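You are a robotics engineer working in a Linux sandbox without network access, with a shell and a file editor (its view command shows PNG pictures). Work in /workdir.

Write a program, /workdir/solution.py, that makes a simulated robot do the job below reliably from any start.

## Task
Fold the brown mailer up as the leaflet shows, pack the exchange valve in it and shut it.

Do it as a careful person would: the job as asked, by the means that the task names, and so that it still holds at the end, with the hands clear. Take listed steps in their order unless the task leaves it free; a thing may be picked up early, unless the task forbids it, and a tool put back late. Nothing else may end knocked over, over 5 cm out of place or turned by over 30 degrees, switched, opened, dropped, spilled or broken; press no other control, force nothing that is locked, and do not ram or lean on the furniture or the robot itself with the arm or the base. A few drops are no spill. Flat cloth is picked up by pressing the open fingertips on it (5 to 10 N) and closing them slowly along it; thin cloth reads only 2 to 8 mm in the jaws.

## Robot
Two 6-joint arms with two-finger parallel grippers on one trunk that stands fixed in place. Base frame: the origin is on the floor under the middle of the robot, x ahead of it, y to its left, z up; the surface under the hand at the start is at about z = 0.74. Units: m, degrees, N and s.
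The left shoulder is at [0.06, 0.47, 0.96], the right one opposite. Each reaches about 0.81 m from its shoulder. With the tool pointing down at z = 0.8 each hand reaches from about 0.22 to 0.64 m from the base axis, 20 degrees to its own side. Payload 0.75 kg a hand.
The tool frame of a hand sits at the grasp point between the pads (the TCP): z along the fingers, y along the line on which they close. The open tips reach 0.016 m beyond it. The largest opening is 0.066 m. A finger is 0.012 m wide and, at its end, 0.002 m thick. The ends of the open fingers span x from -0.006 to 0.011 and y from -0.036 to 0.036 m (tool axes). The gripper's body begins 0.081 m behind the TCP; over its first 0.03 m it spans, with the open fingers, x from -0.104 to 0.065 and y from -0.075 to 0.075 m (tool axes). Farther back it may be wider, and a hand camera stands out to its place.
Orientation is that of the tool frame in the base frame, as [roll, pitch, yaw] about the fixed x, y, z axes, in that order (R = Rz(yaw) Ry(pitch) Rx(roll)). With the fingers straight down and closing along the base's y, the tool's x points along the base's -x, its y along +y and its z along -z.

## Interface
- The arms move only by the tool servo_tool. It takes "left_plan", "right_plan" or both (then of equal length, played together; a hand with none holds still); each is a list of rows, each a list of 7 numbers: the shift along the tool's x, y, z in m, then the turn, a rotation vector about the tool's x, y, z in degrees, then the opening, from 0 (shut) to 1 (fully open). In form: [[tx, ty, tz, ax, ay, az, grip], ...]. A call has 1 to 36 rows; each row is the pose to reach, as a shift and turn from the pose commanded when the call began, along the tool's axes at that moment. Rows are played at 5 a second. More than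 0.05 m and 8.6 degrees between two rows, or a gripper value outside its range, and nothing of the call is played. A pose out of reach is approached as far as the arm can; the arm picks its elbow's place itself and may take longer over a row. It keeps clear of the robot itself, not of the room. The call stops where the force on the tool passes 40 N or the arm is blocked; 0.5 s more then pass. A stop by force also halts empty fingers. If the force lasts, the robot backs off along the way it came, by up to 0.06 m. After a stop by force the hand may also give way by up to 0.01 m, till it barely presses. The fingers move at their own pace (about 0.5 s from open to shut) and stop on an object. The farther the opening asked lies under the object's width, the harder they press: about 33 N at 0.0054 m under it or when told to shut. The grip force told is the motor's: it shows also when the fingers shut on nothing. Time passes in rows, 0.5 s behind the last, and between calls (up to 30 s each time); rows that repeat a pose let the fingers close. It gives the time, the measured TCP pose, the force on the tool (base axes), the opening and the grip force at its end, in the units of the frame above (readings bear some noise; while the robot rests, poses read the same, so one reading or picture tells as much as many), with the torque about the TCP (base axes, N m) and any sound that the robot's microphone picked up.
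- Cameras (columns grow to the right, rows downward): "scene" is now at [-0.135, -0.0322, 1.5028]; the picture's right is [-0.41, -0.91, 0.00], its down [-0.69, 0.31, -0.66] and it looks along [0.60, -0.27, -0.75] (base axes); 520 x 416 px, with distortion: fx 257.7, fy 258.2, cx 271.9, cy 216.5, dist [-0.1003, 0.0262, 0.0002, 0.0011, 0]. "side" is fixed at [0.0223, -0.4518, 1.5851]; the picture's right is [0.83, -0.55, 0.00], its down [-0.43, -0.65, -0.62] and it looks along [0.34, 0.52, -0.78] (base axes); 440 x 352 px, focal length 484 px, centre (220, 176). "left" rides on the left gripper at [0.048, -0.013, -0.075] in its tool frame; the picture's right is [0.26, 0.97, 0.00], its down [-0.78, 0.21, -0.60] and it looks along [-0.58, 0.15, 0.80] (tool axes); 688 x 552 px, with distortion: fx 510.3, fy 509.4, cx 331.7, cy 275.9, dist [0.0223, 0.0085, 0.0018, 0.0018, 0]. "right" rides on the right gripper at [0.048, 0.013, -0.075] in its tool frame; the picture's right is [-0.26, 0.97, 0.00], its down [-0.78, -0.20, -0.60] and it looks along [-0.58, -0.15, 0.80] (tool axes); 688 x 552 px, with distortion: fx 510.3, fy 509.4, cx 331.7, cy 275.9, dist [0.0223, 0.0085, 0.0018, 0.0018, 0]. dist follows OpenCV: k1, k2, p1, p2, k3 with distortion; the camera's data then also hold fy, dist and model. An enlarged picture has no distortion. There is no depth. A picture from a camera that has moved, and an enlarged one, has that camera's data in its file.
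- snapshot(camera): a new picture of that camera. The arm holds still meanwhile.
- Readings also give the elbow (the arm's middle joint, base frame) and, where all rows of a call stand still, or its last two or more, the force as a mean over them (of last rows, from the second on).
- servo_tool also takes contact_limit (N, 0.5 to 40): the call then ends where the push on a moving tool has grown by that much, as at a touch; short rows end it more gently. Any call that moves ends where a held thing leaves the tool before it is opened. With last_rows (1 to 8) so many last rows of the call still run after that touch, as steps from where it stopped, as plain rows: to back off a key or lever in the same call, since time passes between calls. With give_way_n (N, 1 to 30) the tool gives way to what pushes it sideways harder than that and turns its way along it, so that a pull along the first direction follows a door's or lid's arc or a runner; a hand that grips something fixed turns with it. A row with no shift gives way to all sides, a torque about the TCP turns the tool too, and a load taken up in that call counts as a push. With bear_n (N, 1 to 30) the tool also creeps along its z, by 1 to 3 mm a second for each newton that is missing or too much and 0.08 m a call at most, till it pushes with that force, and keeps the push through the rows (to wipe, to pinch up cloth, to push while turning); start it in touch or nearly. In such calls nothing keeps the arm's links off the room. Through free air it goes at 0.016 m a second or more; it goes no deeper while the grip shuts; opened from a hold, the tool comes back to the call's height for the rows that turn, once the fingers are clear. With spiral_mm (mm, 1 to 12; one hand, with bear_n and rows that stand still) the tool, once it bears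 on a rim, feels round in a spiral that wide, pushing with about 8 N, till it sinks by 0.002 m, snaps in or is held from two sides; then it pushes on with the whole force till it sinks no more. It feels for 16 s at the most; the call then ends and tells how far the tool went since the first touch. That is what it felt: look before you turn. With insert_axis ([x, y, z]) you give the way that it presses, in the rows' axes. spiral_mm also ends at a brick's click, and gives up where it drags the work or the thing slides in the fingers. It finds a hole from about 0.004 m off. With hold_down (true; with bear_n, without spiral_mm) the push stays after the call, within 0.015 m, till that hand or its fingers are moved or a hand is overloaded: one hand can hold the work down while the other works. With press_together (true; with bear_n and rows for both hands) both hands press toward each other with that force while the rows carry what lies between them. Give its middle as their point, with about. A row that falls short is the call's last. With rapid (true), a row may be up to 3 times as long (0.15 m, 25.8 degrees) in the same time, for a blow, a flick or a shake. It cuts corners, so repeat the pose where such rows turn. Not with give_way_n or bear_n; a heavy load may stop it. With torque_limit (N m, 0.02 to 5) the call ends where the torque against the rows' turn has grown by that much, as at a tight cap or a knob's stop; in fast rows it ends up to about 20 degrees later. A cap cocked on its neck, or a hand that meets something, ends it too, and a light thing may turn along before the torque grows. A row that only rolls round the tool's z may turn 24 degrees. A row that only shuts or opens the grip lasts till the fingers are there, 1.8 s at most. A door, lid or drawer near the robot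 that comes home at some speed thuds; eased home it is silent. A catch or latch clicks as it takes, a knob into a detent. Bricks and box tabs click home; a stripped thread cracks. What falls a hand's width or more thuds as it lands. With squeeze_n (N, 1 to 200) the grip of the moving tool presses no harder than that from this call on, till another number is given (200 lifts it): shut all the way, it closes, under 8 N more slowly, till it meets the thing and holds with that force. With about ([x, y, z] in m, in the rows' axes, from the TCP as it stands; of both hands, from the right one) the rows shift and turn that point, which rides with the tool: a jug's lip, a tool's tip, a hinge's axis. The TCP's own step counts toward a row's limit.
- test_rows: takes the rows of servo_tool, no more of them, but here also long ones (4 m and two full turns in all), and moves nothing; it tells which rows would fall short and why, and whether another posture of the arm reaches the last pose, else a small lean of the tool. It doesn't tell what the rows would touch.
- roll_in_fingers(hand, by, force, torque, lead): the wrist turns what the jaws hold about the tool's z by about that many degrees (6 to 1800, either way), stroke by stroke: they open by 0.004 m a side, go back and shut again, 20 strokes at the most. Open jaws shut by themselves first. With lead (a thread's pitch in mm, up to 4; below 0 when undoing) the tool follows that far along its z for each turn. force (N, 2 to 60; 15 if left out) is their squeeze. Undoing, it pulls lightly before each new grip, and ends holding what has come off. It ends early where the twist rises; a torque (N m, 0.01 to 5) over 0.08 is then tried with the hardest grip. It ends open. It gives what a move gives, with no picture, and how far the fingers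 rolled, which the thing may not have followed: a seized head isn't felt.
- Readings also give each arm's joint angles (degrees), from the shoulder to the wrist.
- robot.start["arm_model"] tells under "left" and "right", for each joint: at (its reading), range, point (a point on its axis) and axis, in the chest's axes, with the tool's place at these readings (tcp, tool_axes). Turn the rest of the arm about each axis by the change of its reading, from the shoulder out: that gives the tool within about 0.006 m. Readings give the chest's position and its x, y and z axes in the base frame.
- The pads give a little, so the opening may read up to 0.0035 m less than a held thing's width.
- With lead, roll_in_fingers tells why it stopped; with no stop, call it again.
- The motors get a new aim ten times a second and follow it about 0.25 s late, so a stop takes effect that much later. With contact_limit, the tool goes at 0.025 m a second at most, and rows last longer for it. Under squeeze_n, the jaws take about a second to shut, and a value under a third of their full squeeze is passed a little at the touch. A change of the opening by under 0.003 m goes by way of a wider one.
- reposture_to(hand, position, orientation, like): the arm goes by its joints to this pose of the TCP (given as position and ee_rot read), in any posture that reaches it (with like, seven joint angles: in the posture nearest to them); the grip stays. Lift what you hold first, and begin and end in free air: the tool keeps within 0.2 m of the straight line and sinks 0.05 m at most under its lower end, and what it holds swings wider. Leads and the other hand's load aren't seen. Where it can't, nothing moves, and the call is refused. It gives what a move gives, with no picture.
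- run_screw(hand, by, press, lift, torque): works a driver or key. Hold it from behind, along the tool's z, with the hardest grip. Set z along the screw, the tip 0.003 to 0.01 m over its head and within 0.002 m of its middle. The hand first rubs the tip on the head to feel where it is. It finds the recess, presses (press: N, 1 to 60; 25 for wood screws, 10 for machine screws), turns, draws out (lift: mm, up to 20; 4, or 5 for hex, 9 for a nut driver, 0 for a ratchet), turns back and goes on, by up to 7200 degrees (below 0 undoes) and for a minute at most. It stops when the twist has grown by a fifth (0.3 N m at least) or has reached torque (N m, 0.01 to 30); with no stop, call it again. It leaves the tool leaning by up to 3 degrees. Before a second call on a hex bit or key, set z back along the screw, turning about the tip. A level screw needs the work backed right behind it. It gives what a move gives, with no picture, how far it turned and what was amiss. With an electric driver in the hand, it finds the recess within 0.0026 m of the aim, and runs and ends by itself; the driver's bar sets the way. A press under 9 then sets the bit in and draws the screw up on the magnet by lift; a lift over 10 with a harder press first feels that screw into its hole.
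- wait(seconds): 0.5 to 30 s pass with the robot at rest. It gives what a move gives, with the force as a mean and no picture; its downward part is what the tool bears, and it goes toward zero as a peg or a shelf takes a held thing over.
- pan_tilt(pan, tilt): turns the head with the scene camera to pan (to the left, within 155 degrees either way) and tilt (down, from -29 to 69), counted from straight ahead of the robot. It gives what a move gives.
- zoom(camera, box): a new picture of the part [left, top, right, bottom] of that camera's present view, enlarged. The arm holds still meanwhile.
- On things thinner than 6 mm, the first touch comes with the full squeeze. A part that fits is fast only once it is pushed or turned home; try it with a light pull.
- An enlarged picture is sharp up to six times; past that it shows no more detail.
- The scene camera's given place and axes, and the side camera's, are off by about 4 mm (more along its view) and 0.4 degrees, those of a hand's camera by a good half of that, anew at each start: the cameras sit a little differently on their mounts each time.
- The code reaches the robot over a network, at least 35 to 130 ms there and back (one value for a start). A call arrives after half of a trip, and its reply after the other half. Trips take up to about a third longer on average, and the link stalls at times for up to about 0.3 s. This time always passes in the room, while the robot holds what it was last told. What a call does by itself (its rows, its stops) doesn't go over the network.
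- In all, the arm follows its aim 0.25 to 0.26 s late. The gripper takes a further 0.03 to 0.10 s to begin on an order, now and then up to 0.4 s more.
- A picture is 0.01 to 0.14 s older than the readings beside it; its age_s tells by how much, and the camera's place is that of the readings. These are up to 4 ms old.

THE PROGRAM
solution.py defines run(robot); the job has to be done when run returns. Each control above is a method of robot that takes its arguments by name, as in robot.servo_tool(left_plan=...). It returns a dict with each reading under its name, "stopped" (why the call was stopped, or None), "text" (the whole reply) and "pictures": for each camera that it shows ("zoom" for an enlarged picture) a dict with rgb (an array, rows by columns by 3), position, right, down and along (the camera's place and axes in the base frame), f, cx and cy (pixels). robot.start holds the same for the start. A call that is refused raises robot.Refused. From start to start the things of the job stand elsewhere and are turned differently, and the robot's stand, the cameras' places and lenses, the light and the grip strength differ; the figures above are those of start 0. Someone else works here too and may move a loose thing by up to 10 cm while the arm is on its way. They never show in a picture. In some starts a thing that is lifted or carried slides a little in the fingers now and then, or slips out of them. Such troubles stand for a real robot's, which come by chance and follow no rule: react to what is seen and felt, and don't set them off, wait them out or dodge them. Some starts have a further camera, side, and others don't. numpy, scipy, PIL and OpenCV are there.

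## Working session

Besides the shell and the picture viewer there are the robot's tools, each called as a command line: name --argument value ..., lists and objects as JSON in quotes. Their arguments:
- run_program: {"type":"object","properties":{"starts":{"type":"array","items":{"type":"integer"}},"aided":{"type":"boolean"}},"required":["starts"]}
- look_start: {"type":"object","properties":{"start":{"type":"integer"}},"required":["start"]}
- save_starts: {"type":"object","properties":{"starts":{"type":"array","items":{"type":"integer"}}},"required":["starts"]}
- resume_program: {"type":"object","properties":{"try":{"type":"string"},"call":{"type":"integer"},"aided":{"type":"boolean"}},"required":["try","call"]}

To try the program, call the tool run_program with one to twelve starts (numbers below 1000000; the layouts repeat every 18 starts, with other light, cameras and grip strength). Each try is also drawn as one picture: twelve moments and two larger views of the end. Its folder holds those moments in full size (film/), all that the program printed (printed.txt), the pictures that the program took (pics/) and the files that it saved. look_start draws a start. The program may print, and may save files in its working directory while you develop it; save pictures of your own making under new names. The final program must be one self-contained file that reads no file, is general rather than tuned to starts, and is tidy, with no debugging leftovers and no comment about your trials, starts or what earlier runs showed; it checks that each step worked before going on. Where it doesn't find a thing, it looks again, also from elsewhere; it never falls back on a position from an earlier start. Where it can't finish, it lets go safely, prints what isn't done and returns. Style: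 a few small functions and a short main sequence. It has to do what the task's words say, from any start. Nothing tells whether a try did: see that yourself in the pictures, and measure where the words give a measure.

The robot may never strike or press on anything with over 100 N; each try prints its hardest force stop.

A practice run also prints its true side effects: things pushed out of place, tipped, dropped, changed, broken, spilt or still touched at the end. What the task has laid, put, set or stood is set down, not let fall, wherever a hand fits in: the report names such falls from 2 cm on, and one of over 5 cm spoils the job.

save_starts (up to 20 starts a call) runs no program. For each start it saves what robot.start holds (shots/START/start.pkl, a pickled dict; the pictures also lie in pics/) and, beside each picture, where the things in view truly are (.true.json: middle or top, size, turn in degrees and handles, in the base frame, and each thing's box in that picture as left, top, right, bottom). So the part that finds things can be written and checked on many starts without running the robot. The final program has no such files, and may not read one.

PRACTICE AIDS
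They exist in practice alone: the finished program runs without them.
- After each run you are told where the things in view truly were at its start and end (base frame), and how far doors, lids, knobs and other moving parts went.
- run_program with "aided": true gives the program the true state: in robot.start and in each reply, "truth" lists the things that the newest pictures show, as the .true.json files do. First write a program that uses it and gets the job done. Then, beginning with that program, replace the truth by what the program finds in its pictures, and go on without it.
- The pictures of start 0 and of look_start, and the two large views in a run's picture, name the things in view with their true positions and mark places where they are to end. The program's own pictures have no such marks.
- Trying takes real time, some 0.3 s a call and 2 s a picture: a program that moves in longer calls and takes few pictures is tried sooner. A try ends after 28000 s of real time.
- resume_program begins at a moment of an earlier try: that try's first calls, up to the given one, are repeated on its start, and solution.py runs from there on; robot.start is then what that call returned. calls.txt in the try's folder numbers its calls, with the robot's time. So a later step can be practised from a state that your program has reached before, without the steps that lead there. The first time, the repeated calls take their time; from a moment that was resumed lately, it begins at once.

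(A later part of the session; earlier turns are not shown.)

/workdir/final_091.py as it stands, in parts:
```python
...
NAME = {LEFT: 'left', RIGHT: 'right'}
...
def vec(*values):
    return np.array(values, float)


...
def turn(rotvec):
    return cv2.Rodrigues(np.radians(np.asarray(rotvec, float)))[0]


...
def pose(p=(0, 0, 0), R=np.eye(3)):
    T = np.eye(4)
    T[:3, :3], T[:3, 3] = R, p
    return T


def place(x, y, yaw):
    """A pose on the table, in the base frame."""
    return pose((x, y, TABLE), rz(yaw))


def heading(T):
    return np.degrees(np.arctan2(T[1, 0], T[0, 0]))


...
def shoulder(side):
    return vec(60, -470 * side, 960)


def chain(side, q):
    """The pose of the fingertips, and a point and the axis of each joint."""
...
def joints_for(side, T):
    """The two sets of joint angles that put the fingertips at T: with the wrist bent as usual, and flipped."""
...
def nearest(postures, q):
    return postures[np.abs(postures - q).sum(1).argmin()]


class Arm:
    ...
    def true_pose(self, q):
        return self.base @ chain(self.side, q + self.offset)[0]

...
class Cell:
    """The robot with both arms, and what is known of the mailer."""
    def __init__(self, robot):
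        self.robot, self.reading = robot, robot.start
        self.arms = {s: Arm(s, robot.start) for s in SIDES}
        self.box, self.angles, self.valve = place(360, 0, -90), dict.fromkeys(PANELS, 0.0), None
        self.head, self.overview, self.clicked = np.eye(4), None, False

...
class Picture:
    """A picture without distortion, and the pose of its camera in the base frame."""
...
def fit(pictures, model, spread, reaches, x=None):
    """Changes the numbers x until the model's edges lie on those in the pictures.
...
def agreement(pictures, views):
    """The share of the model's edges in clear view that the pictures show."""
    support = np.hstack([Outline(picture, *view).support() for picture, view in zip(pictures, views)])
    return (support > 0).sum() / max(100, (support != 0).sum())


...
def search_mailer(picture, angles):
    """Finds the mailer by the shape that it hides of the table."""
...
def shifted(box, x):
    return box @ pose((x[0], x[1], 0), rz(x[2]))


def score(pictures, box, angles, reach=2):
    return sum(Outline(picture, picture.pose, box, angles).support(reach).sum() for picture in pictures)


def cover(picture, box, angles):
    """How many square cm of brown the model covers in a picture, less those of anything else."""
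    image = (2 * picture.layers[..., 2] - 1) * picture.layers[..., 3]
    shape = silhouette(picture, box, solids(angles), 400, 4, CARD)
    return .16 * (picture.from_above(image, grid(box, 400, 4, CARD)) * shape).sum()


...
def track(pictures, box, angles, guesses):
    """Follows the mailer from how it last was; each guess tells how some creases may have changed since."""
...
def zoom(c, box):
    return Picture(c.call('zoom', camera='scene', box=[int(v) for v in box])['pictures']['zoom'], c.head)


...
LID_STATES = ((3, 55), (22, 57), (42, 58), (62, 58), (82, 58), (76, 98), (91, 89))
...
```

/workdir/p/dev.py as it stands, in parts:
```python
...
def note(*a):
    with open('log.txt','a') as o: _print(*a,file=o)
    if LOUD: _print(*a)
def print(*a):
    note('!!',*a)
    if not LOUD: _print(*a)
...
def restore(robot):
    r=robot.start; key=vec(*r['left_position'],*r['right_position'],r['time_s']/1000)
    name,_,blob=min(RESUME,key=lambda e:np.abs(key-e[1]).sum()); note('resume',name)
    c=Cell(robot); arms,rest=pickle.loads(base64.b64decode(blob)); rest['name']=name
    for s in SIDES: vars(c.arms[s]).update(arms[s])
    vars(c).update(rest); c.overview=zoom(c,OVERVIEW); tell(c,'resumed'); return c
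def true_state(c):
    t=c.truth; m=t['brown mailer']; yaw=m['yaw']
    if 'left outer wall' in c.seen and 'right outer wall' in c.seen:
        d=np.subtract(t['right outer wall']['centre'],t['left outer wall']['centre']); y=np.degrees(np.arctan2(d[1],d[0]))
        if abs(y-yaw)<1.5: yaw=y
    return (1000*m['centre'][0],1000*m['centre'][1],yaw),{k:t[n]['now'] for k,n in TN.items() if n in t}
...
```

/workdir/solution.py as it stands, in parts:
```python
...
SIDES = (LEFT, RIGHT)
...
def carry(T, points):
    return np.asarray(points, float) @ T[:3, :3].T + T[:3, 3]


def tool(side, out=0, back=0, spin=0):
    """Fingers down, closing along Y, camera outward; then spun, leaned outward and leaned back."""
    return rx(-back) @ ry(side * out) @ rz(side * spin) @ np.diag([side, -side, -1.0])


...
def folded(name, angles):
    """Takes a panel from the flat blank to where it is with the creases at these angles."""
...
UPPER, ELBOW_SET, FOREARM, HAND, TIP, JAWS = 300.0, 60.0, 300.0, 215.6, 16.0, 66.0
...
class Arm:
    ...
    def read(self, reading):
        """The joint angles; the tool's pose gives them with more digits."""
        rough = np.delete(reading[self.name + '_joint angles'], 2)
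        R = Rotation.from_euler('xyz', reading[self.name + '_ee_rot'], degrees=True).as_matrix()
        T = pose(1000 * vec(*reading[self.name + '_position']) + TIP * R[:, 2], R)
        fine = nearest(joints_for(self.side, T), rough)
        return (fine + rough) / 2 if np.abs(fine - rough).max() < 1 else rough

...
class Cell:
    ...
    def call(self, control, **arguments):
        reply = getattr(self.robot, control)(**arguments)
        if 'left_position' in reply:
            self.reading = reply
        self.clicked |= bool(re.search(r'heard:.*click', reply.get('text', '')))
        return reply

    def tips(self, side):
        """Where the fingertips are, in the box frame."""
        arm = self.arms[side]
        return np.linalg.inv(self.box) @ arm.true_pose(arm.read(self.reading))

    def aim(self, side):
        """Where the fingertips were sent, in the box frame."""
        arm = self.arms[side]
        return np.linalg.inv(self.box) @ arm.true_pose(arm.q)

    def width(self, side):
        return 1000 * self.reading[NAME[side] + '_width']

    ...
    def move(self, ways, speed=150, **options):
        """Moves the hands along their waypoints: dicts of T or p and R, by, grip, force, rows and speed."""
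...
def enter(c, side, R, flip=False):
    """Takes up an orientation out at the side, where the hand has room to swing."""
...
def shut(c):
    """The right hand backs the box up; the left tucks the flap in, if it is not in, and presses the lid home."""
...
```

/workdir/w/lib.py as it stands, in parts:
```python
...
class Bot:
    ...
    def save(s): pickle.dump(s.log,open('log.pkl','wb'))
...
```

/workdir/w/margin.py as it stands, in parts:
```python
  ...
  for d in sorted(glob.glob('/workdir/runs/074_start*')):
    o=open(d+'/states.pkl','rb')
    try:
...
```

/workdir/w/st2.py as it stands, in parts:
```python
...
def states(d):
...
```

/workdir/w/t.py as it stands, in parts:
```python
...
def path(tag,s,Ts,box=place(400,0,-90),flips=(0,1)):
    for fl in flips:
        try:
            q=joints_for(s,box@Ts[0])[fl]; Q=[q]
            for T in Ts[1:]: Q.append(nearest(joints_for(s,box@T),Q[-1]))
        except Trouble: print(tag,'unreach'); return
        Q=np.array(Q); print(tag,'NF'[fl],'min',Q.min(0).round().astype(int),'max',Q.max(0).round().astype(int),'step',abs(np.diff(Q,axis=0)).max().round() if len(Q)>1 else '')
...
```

```bash
cd /workdir; cat > w/lid.py <<'E'
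import sys,glob,json,importlib.util,numpy as np
from PIL import Image
def load(path):
    sp=importlib.util.spec_from_file_location('S',path); S=importlib.util.module_from_spec(sp); sp.loader.exec_module(S); return S
def data(f):
    d=json.load(open(f[:-4]+'.json')); d['rgb']=np.array(Image.open(f).convert('RGB')); return d
def head(S,d):
    fs=sorted(glob.glob(d+'/pics/*zoom.png'))
    P=[S.Picture(data(f)) for f in fs[:2]]
    box,q=S.search_mailer(P[0],dict.fromkeys(S.PANELS,0.))
    def model(x): return [(p.pose @ S.pose(x[3:6], S.turn(x[6:])), S.shifted(box, x), {}) for p in P]
    x=S.fit(P,model,S.vec(50,50,20,4,4,6,.4,.4,.4),(12,8,5,3,2,2))
    return S.pose(x[3:6],S.turn(x[6:])),fs
def tray(S):
    a=dict.fromkeys(S.PANELS,90.); a['bottom']=0; a['lid']=3; a['flap']=54
    return a
def show(S,box,a): return '(%.1f %.1f %.1f) lid %.0f flap %.0f back %.0f front %.0f wings %.0f %.0f'%(box[0,3],box[1,3],S.heading(box),a['lid'],a['flap'],a['back'],a['front'],a['wing',-1],a['wing',1])
if __name__=='__main__':
    S=load('/workdir/final_091.py'); H,fs=head(S,'runs/091_start81')
    box,a=S.place(392,-3,-92),tray(S)
    for f in fs[-3:]:
        p=S.Picture(data(f),H); a['back']=90; res=[]
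        for lid,flap in S.LID_STATES:
            b,n=S.track([p],box,a,[{'lid':lid,'flap':flap}])
            s,c=S.score([p],b,n),S.cover(p,b,n); res.append((s+c,b,n))
            print('  ',(lid,flap),show(S,b,n),'score %.0f cover %.0f agree %.2f'%(s,c,S.agreement([p],[(p.pose,b,n)])))
        _,box,a=max(res,key=lambda r:r[0]); print(f,show(S,box,a))
E
python w/lid.py; sed -n 300,330p runs/091_start81/calls.txt | head -5
```

```text
   (3, 55) (401.1 -5.7 -91.3) lid -9 flap 52 back 90 front 95 wings 90 89 score 717 cover 526 agree 0.94
   (22, 57) (401.2 -5.3 -91.3) lid -8 flap 54 back 90 front 95 wings 88 90 score 721 cover 525 agree 0.94
   (42, 58) (401.3 -4.9 -91.3) lid 56 flap 76 back 90 front 95 wings 89 89 score 483 cover 229 agree 0.89
   (62, 58) (401.3 -4.8 -91.3) lid 56 flap 77 back 90 front 95 wings 89 89 score 484 cover 230 agree 0.89
   (82, 58) (401.5 -3.7 -91.4) lid 89 flap 80 back 90 front 95 wings 90 90 score 517 cover 234 agree 0.88
   (76, 98) (401.5 -3.8 -91.3) lid 89 flap 81 back 90 front 95 wings 90 90 score 512 cover 234 agree 0.88
   (91, 89) (401.5 -3.8 -91.3) lid 89 flap 81 back 90 front 95 wings 90 90 score 516 cover 234 agree 0.88
runs/091_start81/pics/357_zoom.png (401.2 -5.3 -91.3) lid -8 flap 54 back 90 front 95 wings 88 90
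   (3, 55) (408.3 -7.5 -92.8) lid -3 flap 52 back 90 front 99 wings 87 90 score 108 cover 35 agree 0.61
   (22, 57) (404.3 -7.3 -92.9) lid 55 flap 49 back 90 front 93 wings 89 91 score 426 cover 340 agree 0.95
   (42, 58) (404.3 -7.2 -92.9) lid 54 flap 89 back 90 front 93 wings 88 90 score 434 cover 339 agree 0.94
   (62, 58) (404.3 -7.3 -92.9) lid 55 flap 50 back 90 front 93 wings 89 91 score 422 cover 340 agree 0.95
   (82, 58) (404.8 -7.8 -92.9) lid 85 flap 79 back 90 front 96 wings 88 90 score 375 cover 341 agree 0.84
   (76, 98) (404.4 -7.6 -92.9) lid 85 flap 101 back 90 front 93 wings 88 90 score 416 cover 340 agree 0.87
   (91, 89) (404.5 -7.6 -92.9) lid 85 flap 101 back 90 front 94 wings 88 90 score 418 cover 341 agree 0.87
runs/091_start81/pics/370_zoom.png (404.3 -7.2 -92.9) lid 54 flap 89 back 90 front 93 wings 88 90
   (3, 55) (435.6 -14.8 -101.0) lid 32 flap 33 back 91 front 94 wings 88 91 score 27 cover 274 agree 0.55
   (22, 57) (403.9 -9.2 -102.5) lid 42 flap 70 back 89 front 93 wings 88 87 score -65 cover 213 agree 0.49
   (42, 58) (431.7 -12.6 -99.5) lid 42 flap 80 back 90 front 95 wings 88 95 score 142 cover 325 agree 0.64
   (62, 58) (436.8 -17.0 -104.4) lid 54 flap 56 back 90 front 93 wings 88 91 score 448 cover 337 agree 0.93
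   (82, 58) (431.7 -12.8 -100.6) lid 81 flap 78 back 91 front 93 wings 88 90 score 206 cover 323 agree 0.71
   (76, 98) (432.6 -12.4 -100.2) lid 82 flap 101 back 91 front 94 wings 88 90 score 213 cover 327 agree 0.72
   (91, 89) (433.6 -13.3 -100.9) lid 83 flap 104 back 91 front 94 wings 88 90 score 235 cover 329 agree 0.73
runs/091_start81/pics/384_zoom.png (436.8 -17.0 -104.4) lid 54 flap 56 back 90 front 93 wings 88 91
300 923.4 s servo_tool
301 931.0 s wait
302 934.7 s servo_tool
303 938.5 s servo_tool
304 938.6 s zoom
```

```bash
cd /workdir; python - <<'E'
from PIL import Image
ims=[Image.open(f'runs/091_start81/pics/{n}_zoom.png').convert('RGB') for n in (357,370,384)]
print(ims[0].size)
w,h=ims[0].size
out=Image.new('RGB',(1650,620))
for i,im in enumerate(ims): out.paste(im.crop((int(w*.24),int(h*.2),int(w*.79),int(h*.9))).resize((550,560),Image.LANCZOS),(550*i,0))
out.save('w/a.png')
E
```

```text
(520, 417)
```

View /workdir/w/a.png

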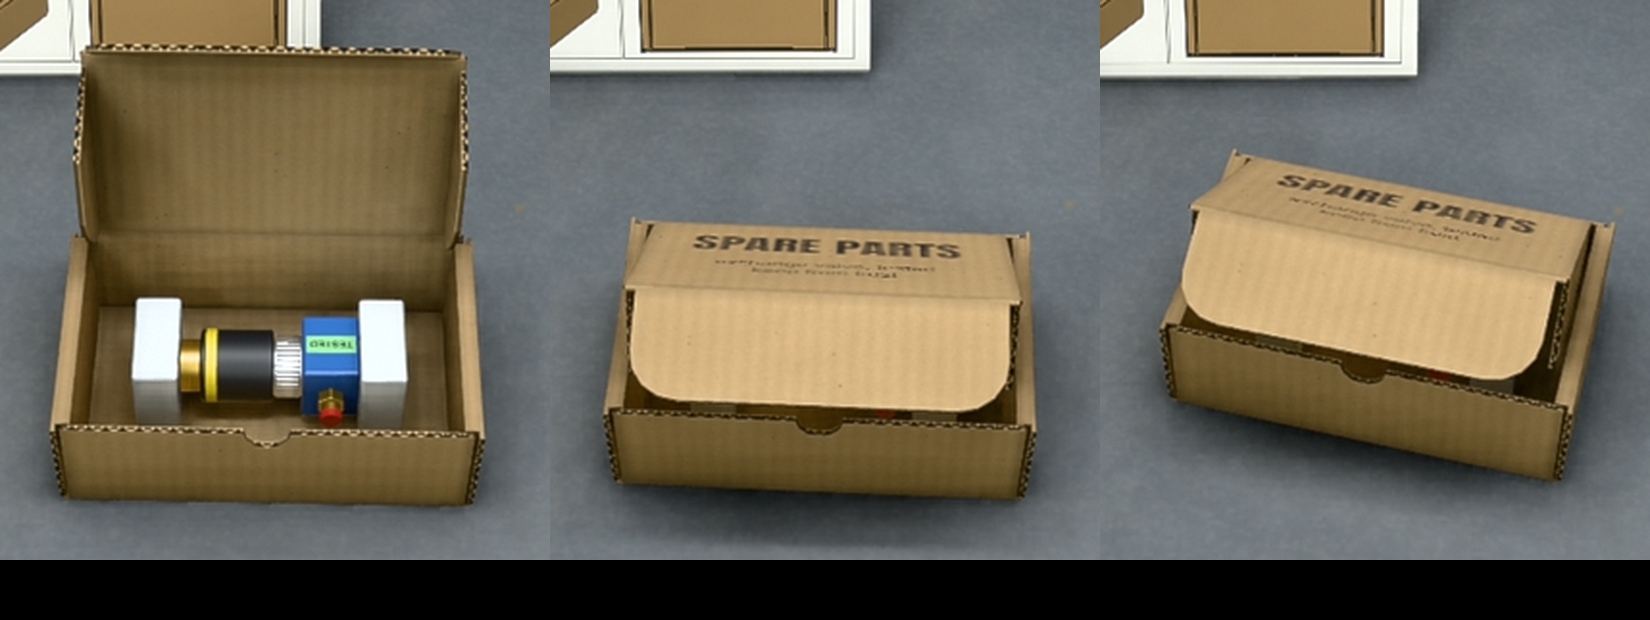

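```bash
cd /workdir; nproc; cat > w/lid2.py <<'E'
import sys; sys.path.insert(0,'w')
from lid import *
from multiprocessing import Pool
S=load('/workdir/final_091.py')
def one(d):
    H,fs=head(S,d); calls=[l.split() for l in open(d+'/calls.txt')]
    z=[int(c[0]) for c in calls if c[3]=='zoom']
    # walk back over the pictures until the lid is up
    out=[]; 
    for k in range(1,5):
        p=S.Picture(data(fs[-k]),H); box,a=S.place(398,-3,-92),tray(S)
        G=[{'lid':l,'flap':f} for l,f in S.LID_STATES[:1]+S.LID_STATES[3:4]+S.LID_STATES[-1:]]
        for _ in range(2): box,a=S.track([p],box,a,[{**g,'front':a['front'],'back':90} for g in G])
        out.append('   %d '%z[-k]+show(S,box,a)+' s%.0f a%.2f'%(S.score([p],box,a),S.agreement([p],[(p.pose,box,a)])))
        if a['lid']<20: break
    return d[5:]+''.join(out[::-1])
ds=sorted(glob.glob('runs/08[568]_start*')+glob.glob('runs/091_start*'))
with Pool(4) as P:
    for l in P.imap(one,ds): print(l.replace(' lid ',' L').replace(' flap ',' F').replace(' back ',' b').replace(' front ',' f').replace(' wings ',' w'),flush=True)
E
OMP_NUM_THREADS=1 python w/lid2.py
```

```text
2
085_start54   300 (399.6 -3.8 -91.6) L-16 F58 b96 f93 w89 89 s671 a0.93   313 (399.4 -3.4 -91.2) L94 F82 b88 f93 w90 90 s497 a0.89
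085_start55   337 (403.9 4.6 -92.5) L-11 F54 b90 f95 w89 88 s744 a0.94   350 (403.9 3.5 -92.4) L93 F82 b89 f93 w90 90 s540 a0.91
085_start56   293 (399.9 3.5 -92.2) L-11 F52 b91 f96 w88 88 s700 a0.93   306 (400.4 3.2 -92.3) L93 F115 b89 f92 w90 90 s512 a0.93
085_start57   295 (401.4 -4.4 -91.7) L-12 F53 b93 f97 w88 89 s714 a0.94   308 (403.4 -5.2 -91.8) L93 F83 b89 f93 w90 90 s541 a0.93
085_start58   301 (402.5 0.5 -92.8) L-8 F50 b89 f97 w88 89 s708 a0.93   314 (405.1 -0.1 -93.1) L93 F83 b90 f92 w90 90 s541 a0.92
085_start59   301 (402.0 -1.4 -90.8) L-10 F54 b90 f97 w88 90 s682 a0.91   314 (404.6 -1.6 -91.3) L92 F83 b90 f93 w90 90 s594 a0.95
085_start60   334 (398.2 -1.2 -92.0) L-8 F55 b89 f92 w91 90 s655 a0.89   347 (398.9 -0.6 -92.6) L92 F84 b90 f92 w90 90 s578 a0.96
085_start61   333 (400.3 -8.6 -92.3) L-13 F54 b93 f97 w88 89 s734 a0.95   346 (401.3 -9.3 -92.6) L93 F82 b89 f94 w90 90 s578 a0.94
085_start62   328 (399.3 3.5 -90.1) L-20 F60 b96 f97 w89 89 s669 a0.94   341 (400.6 2.3 -90.6) L92 F116 b90 f92 w90 90 s576 a0.97
085_start63   307 (401.8 1.8 -91.6) L-11 F52 b91 f97 w87 89 s742 a0.93   320 (402.2 1.8 -92.1) L93 F82 b89 f94 w90 90 s628 a0.93
086_start64   300 (399.2 2.8 -92.6) L-9 F58 b91 f97 w89 90 s682 a0.94   313 (402.3 0.7 -93.1) L94 F118 b89 f93 w90 90 s515 a0.93
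086_start65   315 (406.6 1.4 -93.0) L-12 F53 b92 f95 w89 88 s742 a0.94   328 (407.1 -0.1 -93.3) L94 F84 b90 f91 w90 90 s521 a0.95
086_start66   321 (402.5 -4.5 -91.6) L-10 F49 b94 f97 w88 90 s702 a0.93   334 (404.1 -5.9 -92.1) L92 F82 b90 f93 w90 90 s577 a0.95
086_start67   323 (395.8 -6.6 -92.4) L-14 F56 b93 f95 w90 89 s708 a0.94   336 (397.5 -8.0 -93.9) L93 F82 b89 f94 w90 90 s565 a0.92
086_start68   288 (403.7 -2.2 -92.4) L-10 F57 b91 f95 w90 89 s669 a0.94   301 (406.4 -2.0 -92.6) L92 F95 b90 f92 w90 90 s539 a0.97
086_start69   287 (404.5 -1.5 -91.6) L-17 F59 b94 f97 w87 89 s716 a0.93   300 (406.2 -2.1 -91.5) L93 F83 b90 f90 w90 90 s525 a0.94
086_start70   307 (401.3 -0.8 -92.7) L-3 F52 b88 f94 w92 91 s617 a0.88   320 (402.6 -2.1 -93.7) L93 F84 b90 f92 w90 90 s518 a0.93
086_start71   294 (402.3 4.9 -91.8) L-9 F55 b90 f95 w89 89 s724 a0.94   307 (405.3 4.1 -92.1) L91 F83 b91 f91 w90 90 s560 a0.96
088_start72   328 (401.4 -7.1 -91.8) L-15 F55 b94 f95 w86 90 s670 a0.92   341 (403.9 -7.2 -91.7) L91 F116 b90 f92 w90 90 s554 a0.99
088_start73   329 (396.6 -4.5 -91.6) L-20 F55 b96 f95 w89 89 s682 a0.94   342 (397.4 -5.8 -91.8) L94 F82 b89 f93 w90 90 s567 a0.93
088_start74   302 (396.0 -3.3 -90.7) L-20 F56 b96 f95 w89 89 s642 a0.94   315 (396.7 -4.3 -90.7) L93 F105 b89 f93 w89 90 s630 a0.94
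088_start75   309 (397.1 -8.4 -92.4) L-14 F53 b93 f93 w87 86 s670 a0.94   322 (399.1 -8.4 -93.5) L94 F107 b89 f89 w90 90 s569 a0.95
088_start76   312 (397.1 -3.2 -89.9) L-17 F54 b95 f97 w89 86 s679 a0.94   325 (398.4 -4.2 -90.4) L93 F82 b89 f94 w90 90 s601 a0.93
088_start77   359 (404.8 -5.7 -91.4) L-15 F52 b95 f98 w87 90 s690 a0.92   372 (407.4 -5.7 -92.1) L93 F84 b90 f89 w90 90 s535 a0.94
088_start78   324 (399.0 -9.0 -93.4) L-10 F53 b91 f97 w89 90 s740 a0.94   337 (399.8 -9.8 -93.9) L93 F83 b89 f93 w90 90 s566 a0.94
088_start79   379 (397.1 -10.2 -94.5) L-10 F53 b91 f97 w90 90 s741 a0.94   392 (397.5 -10.7 -95.1) L92 F83 b89 f93 w90 90 s566 a0.94
088_start83   323 (401.2 -4.7 -91.7) L-11 F55 b92 f95 w89 91 s692 a0.93   336 (402.0 -4.1 -91.2) L91 F122 b90 f93 w90 90 s549 a0.98
088_start85   311 (398.2 -9.9 -92.8) L-12 F53 b93 f97 w88 87 s703 a0.93   324 (398.3 -9.2 -93.2) L93 F107 b90 f89 w90 89 s580 a0.94
091_start80   312 (399.5 -1.8 -91.0) L-8 F52 b91 f95 w88 90 s588 a0.86   325 (400.6 -2.0 -91.6) L94 F116 b89 f88 w91 91 s532 a0.97
091_start81   304 (399.5 -5.6 -91.2) L-10 F53 b91 f97 w90 88 s714 a0.93   317 (404.6 -8.3 -92.9) L90 F118 b88 f93 w90 91 s383 a0.85   330 (437.1 -16.8 -104.4) L54 F85 b91 f93 w91 95 s411 a0.92
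091_start82   306 (400.0 -1.5 -90.3) L-19 F58 b96 f97 w87 90 s705 a0.93   319 (401.0 -1.3 -90.5) L94 F84 b90 f91 w90 90 s633 a0.97
091_start84   321 (393.0 -4.8 -91.3) L-17 F57 b95 f97 w87 88 s654 a0.94   334 (393.9 -6.0 -91.6) L93 F82 b89 f94 w90 90 s563 a0.94
091_start86   297 (397.3 -5.8 -92.1) L-16 F58 b93 f97 w86 87 s684 a0.92   310 (399.5 -5.9 -92.7) L92 F81 b90 f93 w90 90 s515 a0.93
091_start87   298 (403.5 -5.0 -90.8) L-16 F53 b94 f97 w89 89 s667 a0.93   311 (404.8 -6.0 -91.5) L93 F83 b89 f93 w90 90 s574 a0.94
091_start88   319 (400.1 -4.2 -91.0) L-19 F59 b98 f96 w89 89 s608 a0.90   332 (402.6 -4.7 -91.8) L93 F105 b89 f93 w90 90 s552 a0.95
091_start89   312 (397.9 2.7 -90.9) L-14 F57 b92 f97 w88 89 s736 a0.94   325 (400.0 2.7 -91.0) L94 F84 b90 f91 w90 90 s504 a0.97
091_start90   291 (399.7 -7.4 -93.1) L-13 F51 b94 f95 w86 88 s677 a0.92   304 (402.0 -6.9 -93.5) L92 F84 b90 f92 w90 90 s568 a0.94
091_start94   308 (398.9 -1.6 -91.5) L-18 F58 b96 f97 w88 90 s701 a0.94   321 (400.9 -3.3 -91.4) L92 F83 b90 f93 w90 90 s558 a0.94
```

save_starts --starts '[81]'

```text
shots/81: start.pkl, pics/000_scene.true.json, pics/000_right.true.json, pics/000_left.true.json, pics/000_side.true.json
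```

```bash
cd /workdir; head -60 runs/091_start81/calls.txt | tr '\n' ';'; ls runs/091_start81/pics/*.png | head -40 | xargs -n1 basename | tr '\n' ' '; cat w/dry.py; cat mkfinal
```

```text
1 2.4 s reposture_to;2 5.0 s reposture_to;3 6.1 s pan_tilt;4 6.2 s zoom;5 6.5 s zoom;6 8.4 s reposture_to;7 9.7 s wait;8 9.8 s snapshot;9 11.9 s reposture_to;10 13.2 s wait;11 13.3 s snapshot;12 15.2 s reposture_to;13 16.5 s wait;14 16.6 s snapshot;15 18.5 s reposture_to;16 19.8 s wait;17 19.9 s snapshot;18 22.0 s reposture_to;19 23.3 s wait;20 23.4 s snapshot;21 25.0 s reposture_to;22 26.3 s wait;23 26.4 s snapshot;24 29.6 s reposture_to;25 30.9 s wait;26 31.1 s snapshot;27 35.1 s reposture_to;28 35.2 s zoom;29 37.2 s reposture_to;30 38.5 s wait;31 38.6 s snapshot;32 40.7 s reposture_to;33 42.0 s wait;34 42.1 s snapshot;35 44.1 s reposture_to;36 45.4 s wait;37 45.6 s snapshot;38 47.5 s reposture_to;39 48.8 s wait;40 48.9 s snapshot;41 51.0 s reposture_to;42 52.3 s wait;43 52.4 s snapshot;44 54.0 s reposture_to;45 55.3 s wait;46 55.4 s snapshot;47 58.6 s reposture_to;48 59.9 s wait;49 60.0 s snapshot;50 64.1 s reposture_to;51 64.2 s zoom;52 64.4 s zoom;53 66.5 s reposture_to;54 66.6 s zoom;55 68.6 s servo_tool;56 71.2 s servo_tool;57 74.3 s servo_tool;58 78.7 s servo_tool;59 81.9 s servo_tool;60 84.1 s reposture_to;000_left.png 000_right.png 000_scene.png 000_side.png 005_zoom.png 006_zoom.png 009_left.png 013_left.png 016_left.png 020_left.png 023_left.png 027_left.png 031_left.png 033_zoom.png 037_right.png 040_right.png 044_right.png 047_right.png 051_right.png 054_right.png 058_right.png 061_zoom.png 062_zoom.png 064_zoom.png 074_zoom.png 075_zoom.png 083_zoom.png 091_zoom.png 104_zoom.png 115_zoom.png 139_zoom.png 153_zoom.png 165_zoom.png 180_zoom.png 194_zoom.png 201_zoom.png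 211_zoom.png 221_zoom.png 236_zoom.png 252_zoom.png # dry run: python w/dry.py [start] [filter]
import sys,pickle,inspect,json,glob; sys.path.insert(0,'/workdir/w')
import clear
from scipy.spatial import cKDTree
exec(''.join(open(f).read() for f in ['/workdir/p/a_base.py','/workdir/p/c_steps.py','/workdir/p/d_main.py']))
exec('def apart'+open('/workdir/p/b_survey.py').read().split('def apart')[1].split('\n\n\n')[0])
import os; DRIFT=eval(os.environ.get('DRIFT','0'))
K=int(sys.argv[1]); ONLY=sys.argv[2:] 
st=pickle.load(open('/workdir/shots/%d/start.pkl'%K,'rb')); LOG={}; TR={}
for fn in glob.glob(f'/workdir/shots/{K}/pics/*.true.json'):
    j=json.load(open(fn)); j=j if isinstance(j,list) else j.get('things',j); TR.update({t['name']:t for t in j})
P_=lambda n:place(1000*TR[n]['centre'][0],1000*TR[n]['centre'][1],TR[n]['yaw'])
class Rob:
    start=st; Refused=KeyError
    def __getattr__(s,n): return lambda **k:{'stopped':None,'text':'click'}
Cell.tips=Cell.aim; Cell.width=lambda c,s:35 if JOB_[0].endswith(('valve','aside')) else 9 if JOB_[0].startswith('roll_') else 2
JOB_=['']; MOV=[()]; _o=Arm.order
def order(a):
    c=C
    if ONLY and not any(w in JOB_[0] for w in ONLY): return _o(a)
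    fn=[f.function for f in inspect.stack(0) if f.filename=='<string>']
    L=LOG.setdefault((JOB_[0][:26],a.side,'F' if a.q[4]<0 else 'N'),dict(q=[],step=0,near={})); L['q'].append(a.q)
    if 'jump' not in fn: L['step']=max(L['step'],abs(a.q-getattr(a,'prev',a.q)).max())
    a.prev=a.q; at=np.round(c.aim(a.side)[:3,3]).astype(int).tolist()
    def near(k,d):
        if d<L['near'].get(k,(99,))[0]: L['near'][k]=(d,at)
    G=lambda b:{k:carry(b.true_pose(b.q),v[::5]) for k,v in clear.gripper(b.side,b.grip).items()}
    g=G(a); W=np.vstack(list(g.values())); near('slab',np.hypot(np.maximum(W[:,0]-176,0),np.maximum(W[:,2]-835,0)).min()-8)
    near('leaflet',((610-W[:,0])*.94+(W[:,2]-740)*.34)[abs(W[:,1])<290].min(initial=99))
    if 'valve' not in JOB_[0] and c.valve is not None: near('valve',np.linalg.norm((abs(carry(np.linalg.inv(c.valve),W)-(0,0,23))-(66,25,23)).clip(0),axis=1).min())
    B=np.vstack([v for k,v in g.items() if k not in('tip','fing')]); near('table',B[:,2].min()-740)
    Pb=carry(np.linalg.inv(c.box),np.vstack([B,g['fing']]))
    for n in PANELS:
        anc=[n]
        while PANELS[anc[-1]][0]: anc.append(PANELS[anc[-1]][0])
        if any(c.angles[k]>20 for k in anc) and not any(k in MOV[0] for k in anc): near(n if isinstance(n,str) else NAME[n[1]][0].upper()+n[0],clear.pdist(Pb,n,c.angles)+5)
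    o=G(c.arms[-a.side]); near('hand',cKDTree(W).query(np.vstack(list(o.values())))[0].min()-8)
    return _o(a)
Arm.order=order
def survey(c):
    c.box,c.valve=P_('brown mailer'),P_('exchange valve')
    for s in SIDES: c.jump(s,place(345,-290*s,-90)@pose((0,0,200),tool(s,25)))
calibrate=lambda c,s:True
def look(c,*g):
    if g: c.angles.update(g[-1])
    c.angles={k:np.float64(v) for k,v in c.angles.items()}
find_valve=lambda c:np.linalg.inv(c.box)@c.valve; zoom=lambda *a:0; OVERVIEW=0; search_valve=lambda p:(C.valve,1)
f=xyyaw=lambda *a:0
block=lambda xs,ys,zs:np.zeros((1,3))
def fold_side(c,s):
    if os.environ.get('LID'):
        c.angles.update(zip(side_creases(s),SIDE_STATES[4])); return
    if os.environ.get('SIDE'): c.box=place(*eval(os.environ['SIDE'])); c.angles.update(back=88,front=85); JOB_[0]='straighten '+NAME[s]; MOV[0]=(); centre(c,WALL_PLACE,18)
    for fn,st in ((lift_side,1),(crease_side,2),(roll_side,3),(roll_side,4)):
        JOB_[0]='%s %s%d'%(fn.__name__,NAME[s],st); MOV[0]=side_creases(s); fn(c,s); c.angles.update(zip(side_creases(s),SIDE_STATES[st]))
    MOV[0]=()
def ensure(c,job,stage,step,done,tries=0):
    JOB_[0]='centre '+job
    if stage: centre(c,*stage)
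    if 'shut' in job or 'wing' in job and 'flap' in job or 'pack' in job:
        c.angles['back']=86
        if os.environ.get('LID'): c.box=place(*eval(os.environ['LID']))
    if 'shut' in job and os.environ.get('ST'): c.angles.update(zip(('lid','flap'),eval(os.environ['ST'])))
    JOB_[0]=job; step()
    if 'shut' in job: return
    if 'back wall' in job and DRIFT: c.box=place(*DRIFT)
    if 'aside' in job: c.valve=VALVE_ASIDE
    if 'pack' in job: c.valve=c.box.copy()
    done()
_fold=fold
def fold(c,job,stage,step,goals):
    old=JOB_[0],MOV[0]; MOV[0]=[k for k,(l,u) in goals.items() if abs(u-c.angles[k])>25]+(['back','front'] if 'lift the front' in job else ['front'] if 'front wall up' in job else []); _fold(c,job,stage,step,goals); JOB_[0],MOV[0]=old
trace=lambda c,w,*a,**k:c.move(w)
tell=peek=fine=note=started=lambda *a:None
C=Cell(Rob())
try:
    prepare(C)
    if not ONLY or 'slide' not in ONLY: fold_walls(C); [fold_side(C,s) for s in SIDES]; pack_valve(C); shut_lid(C)
except Trouble as e: print('TROUBLE',JOB_,e,[np.round(a.q) for a in C.arms.values()])
for k,L in LOG.items():
    q=np.array(L['q'])
    if k[0]: print(*k,'q1<%d'%q[:,1].max(),'q3 %d..%d q4 %d..%d q5 %d..%d'%tuple(np.c_[q.min(0),q.max(0)][3:].ravel()),'step',int(L['step']),' '.join('%s %d@%s'%(n,d+{'slab':8,'hand':8}.get(n,0 if n in('leaflet','valve','table') else -5),str(p).replace(' ','')) for n,(d,p) in L['near'].items() if d<(25 if n=="slab" else 14)))
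#!/usr/bin/env python
import re,py_compile
s=''.join(open('/workdir/p/%s.py'%n).read() for n in('a_base','b_sight','b_survey','c_steps','d_main'))
s=s.replace("return note('done: '+job)","return")
s=re.sub(r"^( *)tell\(c,wall,\[s\]\); ",r"\1",s,flags=re.M)
s=re.sub(r"; (tell|fine|note|started)\(.*$","",s,flags=re.M)
s=re.sub(r"^ *(tell|fine|note|started)\(.*\n","",s,flags=re.M)
assert not re.search(r"\b(tell|fine|note|started|trace|xyyaw|f)\(",s)
open('/workdir/solution.py','w').write(s); py_compile.compile('/workdir/solution.py',doraise=True)
for i,l in enumerate(s.split('\n'),1):
    if len(l)>120: print(i,len(l),l.strip()[:200])
print(s.count('\n'),'lines')
```

```bash
cd /workdir; cat > w/rebuild.py <<'E'
# rebuild the calibration of a tidy run: python w/rebuild.py RUNDIR START CALL  (CALL = a zoom with the lid up)
import sys,pickle; sys.path.insert(0,'w')
from lid import *
S=load('/workdir/final_091.py'); d,K,N='runs/'+sys.argv[1],int(sys.argv[2]),int(sys.argv[3])
st=pickle.load(open(f'shots/{K}/start.pkl','rb'))
class Rob: start=st
c=S.Cell(Rob()); H,fs=head(S,d); c.head=H
calls=[l.split() for l in open(d+'/calls.txt')]; z=[int(x[0]) for x in calls if x[3]=='zoom']
P=[S.Picture(data(f),H) for f in fs[:2]]; flat=dict.fromkeys(S.PANELS,0.)
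b,_=S.search_mailer(P[0],flat); blank=S.shifted(b,S.fit(P,lambda x:[(p.pose,S.shifted(b,x),{}) for p in P],S.vec(50,50,20),(12,8,5,3,2,2)))
TR={}
for fn in glob.glob(f'shots/{K}/pics/*.true.json'):
    j=json.load(open(fn)); j=j if isinstance(j,list) else j.get('things',j); TR.update({t['name']:t for t in j})
m=TR['brown mailer']; dd=np.subtract(TR['brown mailer right outer wall']['centre'],TR['brown mailer left outer wall']['centre'])
c.W=blank@np.linalg.inv(S.place(1000*m['centre'][0],1000*m['centre'][1],np.degrees(np.arctan2(dd[1],dd[0]))))
for i,s in enumerate(S.SIDES):
    arm=c.arms[s]; n=S.NAME[s]
    if i: blank=S.track([S.Picture(data(fs[2]),H)],blank,flat,[{}])[0]
    mount=np.linalg.inv(S.chain(s,arm.q)[0])@S.Picture(st['pictures'][n]).pose
    pics=[S.Picture(data(f)) for f in sorted(glob.glob(f'{d}/pics/*_{n}.png'))[1:8]]
    post=[S.nearest(S.joints_for(s,p.pose@np.linalg.inv(mount)),np.array(q)) for p,q in zip(pics,S.VIEWS)]
    def model(x):
        arm.offset=x[:6]; arm.base=S.pose(S.shoulder(s)+x[6:9],S.turn((*x[9:11],0)))@S.pose(-S.shoulder(s))
        return [(arm.true_pose(q)@mount@S.pose(x[11:14],S.turn(x[14:])),blank,{}) for q in post]
    x=S.fit(pics,model,S.vec(3,1,1,4,4,4,10,10,4,.4,.4,2.5,2.5,2.5,.25,.25,.25),(90,70,50,35,24,16,10,6,4,3,2,2))
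    arm.mount=S.pose(x[11:14],S.turn(x[14:]))
    print(n,'agree %.2f'%S.agreement(pics,model(x)),np.round(x,1))
box,a=S.place(398,-3,-92),tray(S); p=S.Picture(data(fs[z.index(N)]),H)
for _ in range(2): box,a=S.track([p],box,a,[{'lid':a['lid'],'flap':54,'front':a['front'],'back':90}])
c.box,c.angles,c.n=box,a,N; print(show(S,box,a))
blob=pickle.dumps(({s:vars(a) for s,a in c.arms.items()},{k:v for k,v in vars(c).items() if k not in('robot','reading','arms','overview')}))
pickle.dump((N,blob,dict(left_position=[0,0,0],right_position=[0,0,0],time_s=float(calls[N-1][1]))),open(d+'/states.pkl','wb'))
E
python w/rebuild.py 091_start81 81 304; ls p; cat p/e1[0-9].py 2>/dev/null | tail -40; grep -n "def tuck" -A50 p/c_steps.py | grep -n "tell\|fine\|note"
```

```text
left agree 1.00 [ 0.8  0.8 -0.6 -2.8 -1.   2.9 -6.7  2.2  0.5  0.1 -0.5 -0.7  1.8 -2.1
 -0.1 -0.  -0. ]
right agree 0.99 [ 0.3 -0.3 -0.1 -0.7  0.1  2.   0.1  5.8 -0.2 -0.   0.3  1.8 -2.5 -1.8
 -0.2  0.1  0.1]
(399.5 -5.7 -91.2) lid -11 flap 55 back 91 front 97 wings 90 89
a_base.py
b_sight.py
b_survey.py
c_steps.py
d_main.py
dev.py
e1.py
e10.py
e11.py
e12.py
e13.py
e2.py
e3.py
e4.py
e5.py
e6.py
e7.py
e8.py
e9.py
def run(robot):
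    c=restore(robot); pry(c,*VAR)
MORE=3.5; VAR=(range(3,46,3),13,(1.3,4.3,4.3,2.4),2)


def pry(c,angles,push,lift,every):
    wing, spot = ('wing', LEFT), vec(-136, 188, 0)
    off=c.aim(LEFT)[:3,3]-spot
    c.move({LEFT:[dict(force=(push,0,-5),rows=3)],RIGHT:[dict(force=(-.65*push,0,-19),rows=3)]}); tell(c,"p",SIDES); way=[dict(force=(push, 0, 0), rows=2)]
    for a in angles:
        T = folded(wing, {wing: a})
        way.append(dict(p=carry(T, spot) + off, force=T[:3, :3] @ (np.interp(a,(6,20),(push,push+MORE)), 0, np.interp(a, (0, 15, 25, 45), lift))))
    rows=c.steps(LEFT,way+[dict(rows=3)],150)
    for i in range(0,len(rows),every):
        c.move({LEFT:[dict(T=T,grip=g,force=F,speed=1e4) for T,g,F in rows[i:i+every]]})
        a=true_state(c)[1]; e=carry(folded(wing,a),spot)
        note(i+every,'w%.1f lid%.1f back%.1f'%(a[wing],a['lid'],a['back']),'edge',f(e,1),'tip',f(c.tips(LEFT)[:3,3]-off,1),'aim',f(c.aim(LEFT)[:3,3]-off,1),'F',f(c.box[:3,:3].T@c.reading['left_force']))
    c.move({LEFT: [FREE, dict(by=vec(-30, 0, 25), speed=80)]}); note('rest',true_state(c)[1][wing])
def run(robot):
    c=restore(robot); pry(c,*VAR)


def run(robot):
    c=Cell(robot); survey(c); started(c)
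    for k,p in enumerate(table_views(c)):
        for nm,se in(('mailer',lambda p:search_mailer(p,c.angles)),('valve',search_valve)):
            w,q=se(p); note(k,nm,f(xyyaw(w)),round(q,2))
    note(c.truth['exchange valve']['centre'],c.truth['exchange valve']['yaw'])


def run(robot):
    """probe: repeated pushes, gentle and as before"""
    r=robot.start
    R=Rotation.from_euler('xyz',r['left_ee_rot'],degrees=True).as_matrix(); d=R.T@vec(1,-.05,0)/1000
    def go(tag,ys):
        r=robot.servo_tool(left_plan=[[*(d*(y+83)),0,0,0,0] for y in ys]); _print(tag,f(r['right_force']),f(1000*vec(*r['right_position']),1),(r['stopped'] or '')[:60]); return r['stopped']
    for k in range(8):
        if go('gentle',[-76,-73,-70,-67,-64,-64,-64,-64,-69.5,-75,-83]): return
    for k in range(8):
        if go('before',[-72,-61,-61,-61,-61,-65.7,-70.3,-75,-83]): return
17:508-                   {**first, 'speed': 60}]}); tell(c,'ready',SIDES)
20:511-    c.move({LEFT: way, RIGHT: [dict(rows=7), dict(p=BACKSTOP, rows=4)]}, speed=100); tell(c,'r12',SIDES)
22:513-            RIGHT: [dict(force=(0, -1.5, 0), rows=2)]}, speed=100); tell(c,'r16',SIDES)
23:514-    c.move({LEFT: [forked(a, 111) for a in range(58, 71, 3)]}, speed=60); tell(c,'in',SIDES)
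25:516-                   fingers_at(on_lid(77, 90)[1], 1, 22, 48, (0, 0, -2))]}, speed=50); tell(c,'let',SIDES)
41:532-            RIGHT: [FREE]}, speed=50); tell(c,'pressed',SIDES)
42:533-    c.call('wait', seconds=10); tell(c,'held',SIDES)
```

```bash
cd /workdir; cat > p/e14.py <<'E'


def tell(c,tag='',hands=()):
    a=true_state(c)[1]; g=lambda k:a.get(k,90)
    A={'back':g('back'),'lid':g('lid'),'flap':g('flap')}
    tip=carry(folded('flap',A),(0,283,0)); top=carry(folded('front',{'front':g('front')}),(0,-117,3))
    B=np.linalg.inv(c.W@place(*true_state(c)[0]))@c.box
    s='%d %-7s off%s t%s b%.1f L%.1f F%.1f f%.1f tip%s top%s'%(c.n,tag,off(c),c.truth['brown mailer']['tilt'],g('back'),g('lid'),g('flap'),g('front'),f(tip[1:],1),f(top[1:],1))
    for h in hands: s+=' |%s err%s F%s w%.0f'%(NAME[h][0],f(c.tips(h)[:3,3]-c.aim(h)[:3,3]),f(c.box[:3,:3].T@c.reading[NAME[h]+'_force']),c.width(h))
    note(s.replace(', ',','))
def side_pictures(c,tag):
    for s in SIDES:
        enter(c,s,tool(s,25))
    c.move({s:[dict(grip=JAWS,rows=4)] for s in SIDES}); c.call('wait',seconds=1); out=[]
    for s in SIDES:
        d=c.call('snapshot',camera=NAME[s])['pictures'][NAME[s]]; arm=c.arms[s]; q=arm.read(c.reading)
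        out.append((dict(d),arm.true_pose(q)@np.linalg.inv(chain(s,q)[0])))
    pickle.dump(dict(views=out,box=c.box,angles=c.angles,true=true_state(c),W=c.W),open('side_%s.pkl'%tag,'wb'))
E
cat > p/e15.py <<'E'
LOUD=True
def run(robot):
    c=restore(robot); shut(c); c.call('wait',seconds=5); tell(c,'end'); side_pictures(c,'end')
E
cat p/e14.py p/e15.py > p/e16.py; ./mk p/e16.py 091_start81 304
```

```text
(no output)
```

resume_program --try "091_start81" --call 304 --aided true

```text
start 81: the program ran to its end; ended at 991 s after 19 calls; force stops 0; side effects: none; picture: runs/093_start81/film.png
truly, at the start (base frame, m): brown mailer middle [0.331, 0.122, 0.741], turned -91.0 degrees; exchange valve middle [0.255, -0.172, 0.763], turned 132.0 degrees; brown mailer inside top [0.335, 0.122, 0.743], turned -91.0 degrees; brown mailer right inner wall middle [0.327, -0.069, 0.741], turned to 0.0 degrees (shut 90.0, open 0.0); brown mailer right wall top middle [0.328, -0.037, 0.741], turned to 0.0 degrees (shut 90.0, open 0.0); brown mailer right outer wall middle [0.328, -0.005, 0.741], turned to -0.0 degrees (shut 90.0, open 0.0); brown mailer right back ear middle [0.415, 0.0, 0.741], turned to 0.0 degrees (shut 90.0, open 0.0); brown mailer right front ear middle [0.242, 0.003, 0.741], turned to -0.0 degrees (shut 90.0, open 0.0); brown mailer left outer wall middle [0.333, 0.25, 0.741], turned to -0.0 degrees (shut 90.0, open 0.0); brown mailer left wall top middle [0.334, 0.282, 0.741], turned to 0.0 degrees (shut 90.0, open 0.0); brown mailer left back ear middle [0.42, 0.242, 0.741], turned to 0.0 degrees (shut 90.0, open 0.0); brown mailer left inner wall middle [0.334, 0.314, 0.741], turned to 0.0 degrees (shut 90.0, open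 0.0); brown mailer right lid wing middle [0.504, 0.011, 0.741], turned to 0.0 degrees (shut 90.0, open 0.0); brown mailer left front ear middle [0.246, 0.245, 0.741], turned to -0.0 degrees (shut 90.0, open 0.0); brown mailer back wall middle [0.419, 0.121, 0.741], turned to -0.0 degrees (shut 90.0, open 0.0); brown mailer front wall middle [0.243, 0.124, 0.741], turned to 0.0 degrees (shut 90.0, open 0.0)
truly, at the end (base frame, m): brown mailer middle [0.405, -0.013, 0.741], turned -92.0 degrees; exchange valve middle [0.409, -0.013, 0.766], turned 89.0 degrees; brown mailer inside top [0.409, -0.013, 0.743], turned -92.0 degrees; brown mailer right lid wing middle [0.4, -0.099, 0.816], turned to 90.6 degrees (shut 90.0, open 0.0); brown mailer left lid wing middle [0.406, 0.075, 0.816], turned to 89.7 degrees (shut 90.0, open 0.0); brown mailer right wall top middle [0.402, -0.108, 0.8], turned to 89.3 degrees (shut 90.0, open 0.0); brown mailer left wall top middle [0.408, 0.083, 0.8], turned to 85.7 degrees (shut 90.0, open 0.0); brown mailer right outer wall middle [0.402, -0.111, 0.771], turned to 89.5 degrees (shut 90.0, open 0.0); brown mailer left outer wall middle [0.409, 0.086, 0.771], turned to 89.5 degrees (shut 90.0, open 0.0); brown mailer right front ear middle [0.37, -0.107, 0.769], turned to 89.5 degrees (shut 90.0, open 0.0); brown mailer left front ear middle [0.376, 0.084, 0.769], turned to 89.5 degrees (shut 90.0, open 0.0); brown mailer right inner wall middle [0.402, -0.104, 0.771], turned to 90.0 degrees (shut 90.0, open 0.0); brown mailer left inner wall middle [0.408, 0.079, 0.771], turned to 93.5 degrees (shut 90.0, open 0.0); brown mailer right back ear middle [0.434, -0.109, 0.769], turned to 89.5 degrees (shut 90.0, open 0.0); brown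 mailer left back ear middle [0.441, 0.081, 0.769], turned to 89.5 degrees (shut 90.0, open 0.0); brown mailer tuck flap middle [0.345, -0.011, 0.858], turned to 52.7 degrees (shut 90.0, open 0.0)
truly, parts that move: brown mailer right inner wall turns from 90 (shut) to 0 (open) degrees: 0 at the start, 0 to 103.3 on the way, 90 at the end; brown mailer right wall top turns from 90 (shut) to 0 (open) degrees: 0 at the start, -1.6 to 98.5 on the way, 89.3 at the end; brown mailer right outer wall turns from 90 (shut) to 0 (open) degrees: -0 at the start, -0 to 90.6 on the way, 89.5 at the end; brown mailer right back ear turns from 90 (shut) to 0 (open) degrees: 0 at the start, -62.9 to 155 on the way, 89.5 at the end; brown mailer right front ear turns from 90 (shut) to 0 (open) degrees: -0 at the start, -32.2 to 152.7 on the way, 89.5 at the end; brown mailer left outer wall turns from 90 (shut) to 0 (open) degrees: -0 at the start, -0 to 90.7 on the way, 89.5 at the end; brown mailer left wall top turns from 90 (shut) to 0 (open) degrees: 0 at the start, 0 to 98.8 on the way, 85.7 at the end; brown mailer left back ear turns from 90 (shut) to 0 (open) degrees: 0 at the start, -62.9 to 153.2 on the way, 89.5 at the end
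resume 091_start81:304
305 resumed off[-1.5,1.5,-0.2] t0 b90.0 L90.0 F48.1 f90.0 tip[-90.7,22.2] top[-57.5,59.5]
309 ready   off[-1.5,1.5,0.3] t0 b86.3 L-0.9 F48.1 f91.2 tip[37.4,211.8] top[-56.3,59.5] |l err[3,-2,0] F[7,7,2] w48 |r err[-4,-1,1] F[2,-5,2] w0
310 r12     off[-1.5,1.5,0.3] t0 b91.3 L51.7 F94.1 f91.2 tip[-62.8,85.8] top[-56.3,59.5] |l err[0,0,-2] F[0,-2,4] w48 |r err[-1,-1,3] F[-2,6,-3] w0
311 r16     off[-1.5,2.5,0.3] t0 b91.3 L62.4 F102.4 f91.2 tip[-58.5,60.4] top[-56.3,59.5] |l err[1,-6,-6] F[1,-2,4] w41 |r err[-1,-1,3] F[-3,7,-4] w0
312 in      off[0.4,4.6,0.3] t0 b91.3 L62.5 F102.3 f91.3 tip[-58.6,60.2] top[-56.2,59.5] |l err[5,-3,13] F[-6,-8,17] w40 |r err[1,2,3] F[-2,7,-4] w0
313 let     off[0.4,4.6,-0.7] t0 b91.3 L76.7 F58.7 f91.1 tip[-90.5,46.8] top[-56.4,59.5] |l err[2,-2,0] F[-1,-1,3] w49 |r err[0,1,3] F[-1,4,-2] w0
314 pressed off[0.4,3.6,-0.7] t0 b91.3 L86.4 F49.7 f91.4 tip[-92.4,27.2] top[-56.1,59.4] |l err[3,-3,6] F[-7,-7,14] w35 |r err[0,0,5] F[1,-3,-1] w0
315 held    off[0.4,4.6,-0.7] t0 b91.3 L86.3 F51.2 f91.4 tip[-91.5,26.6] top[-56.1,59.4] |l err[3,-2,6] F[-6,-6,14] w35 |r err[-1,1,6] F[0,-1,-1] w0
317 end     off[1.4,4.6,-0.8] t0 b91.3 L86.3 F52.7 f91.4 tip[-90.5,25.6] top[-56.1,59.4]
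```

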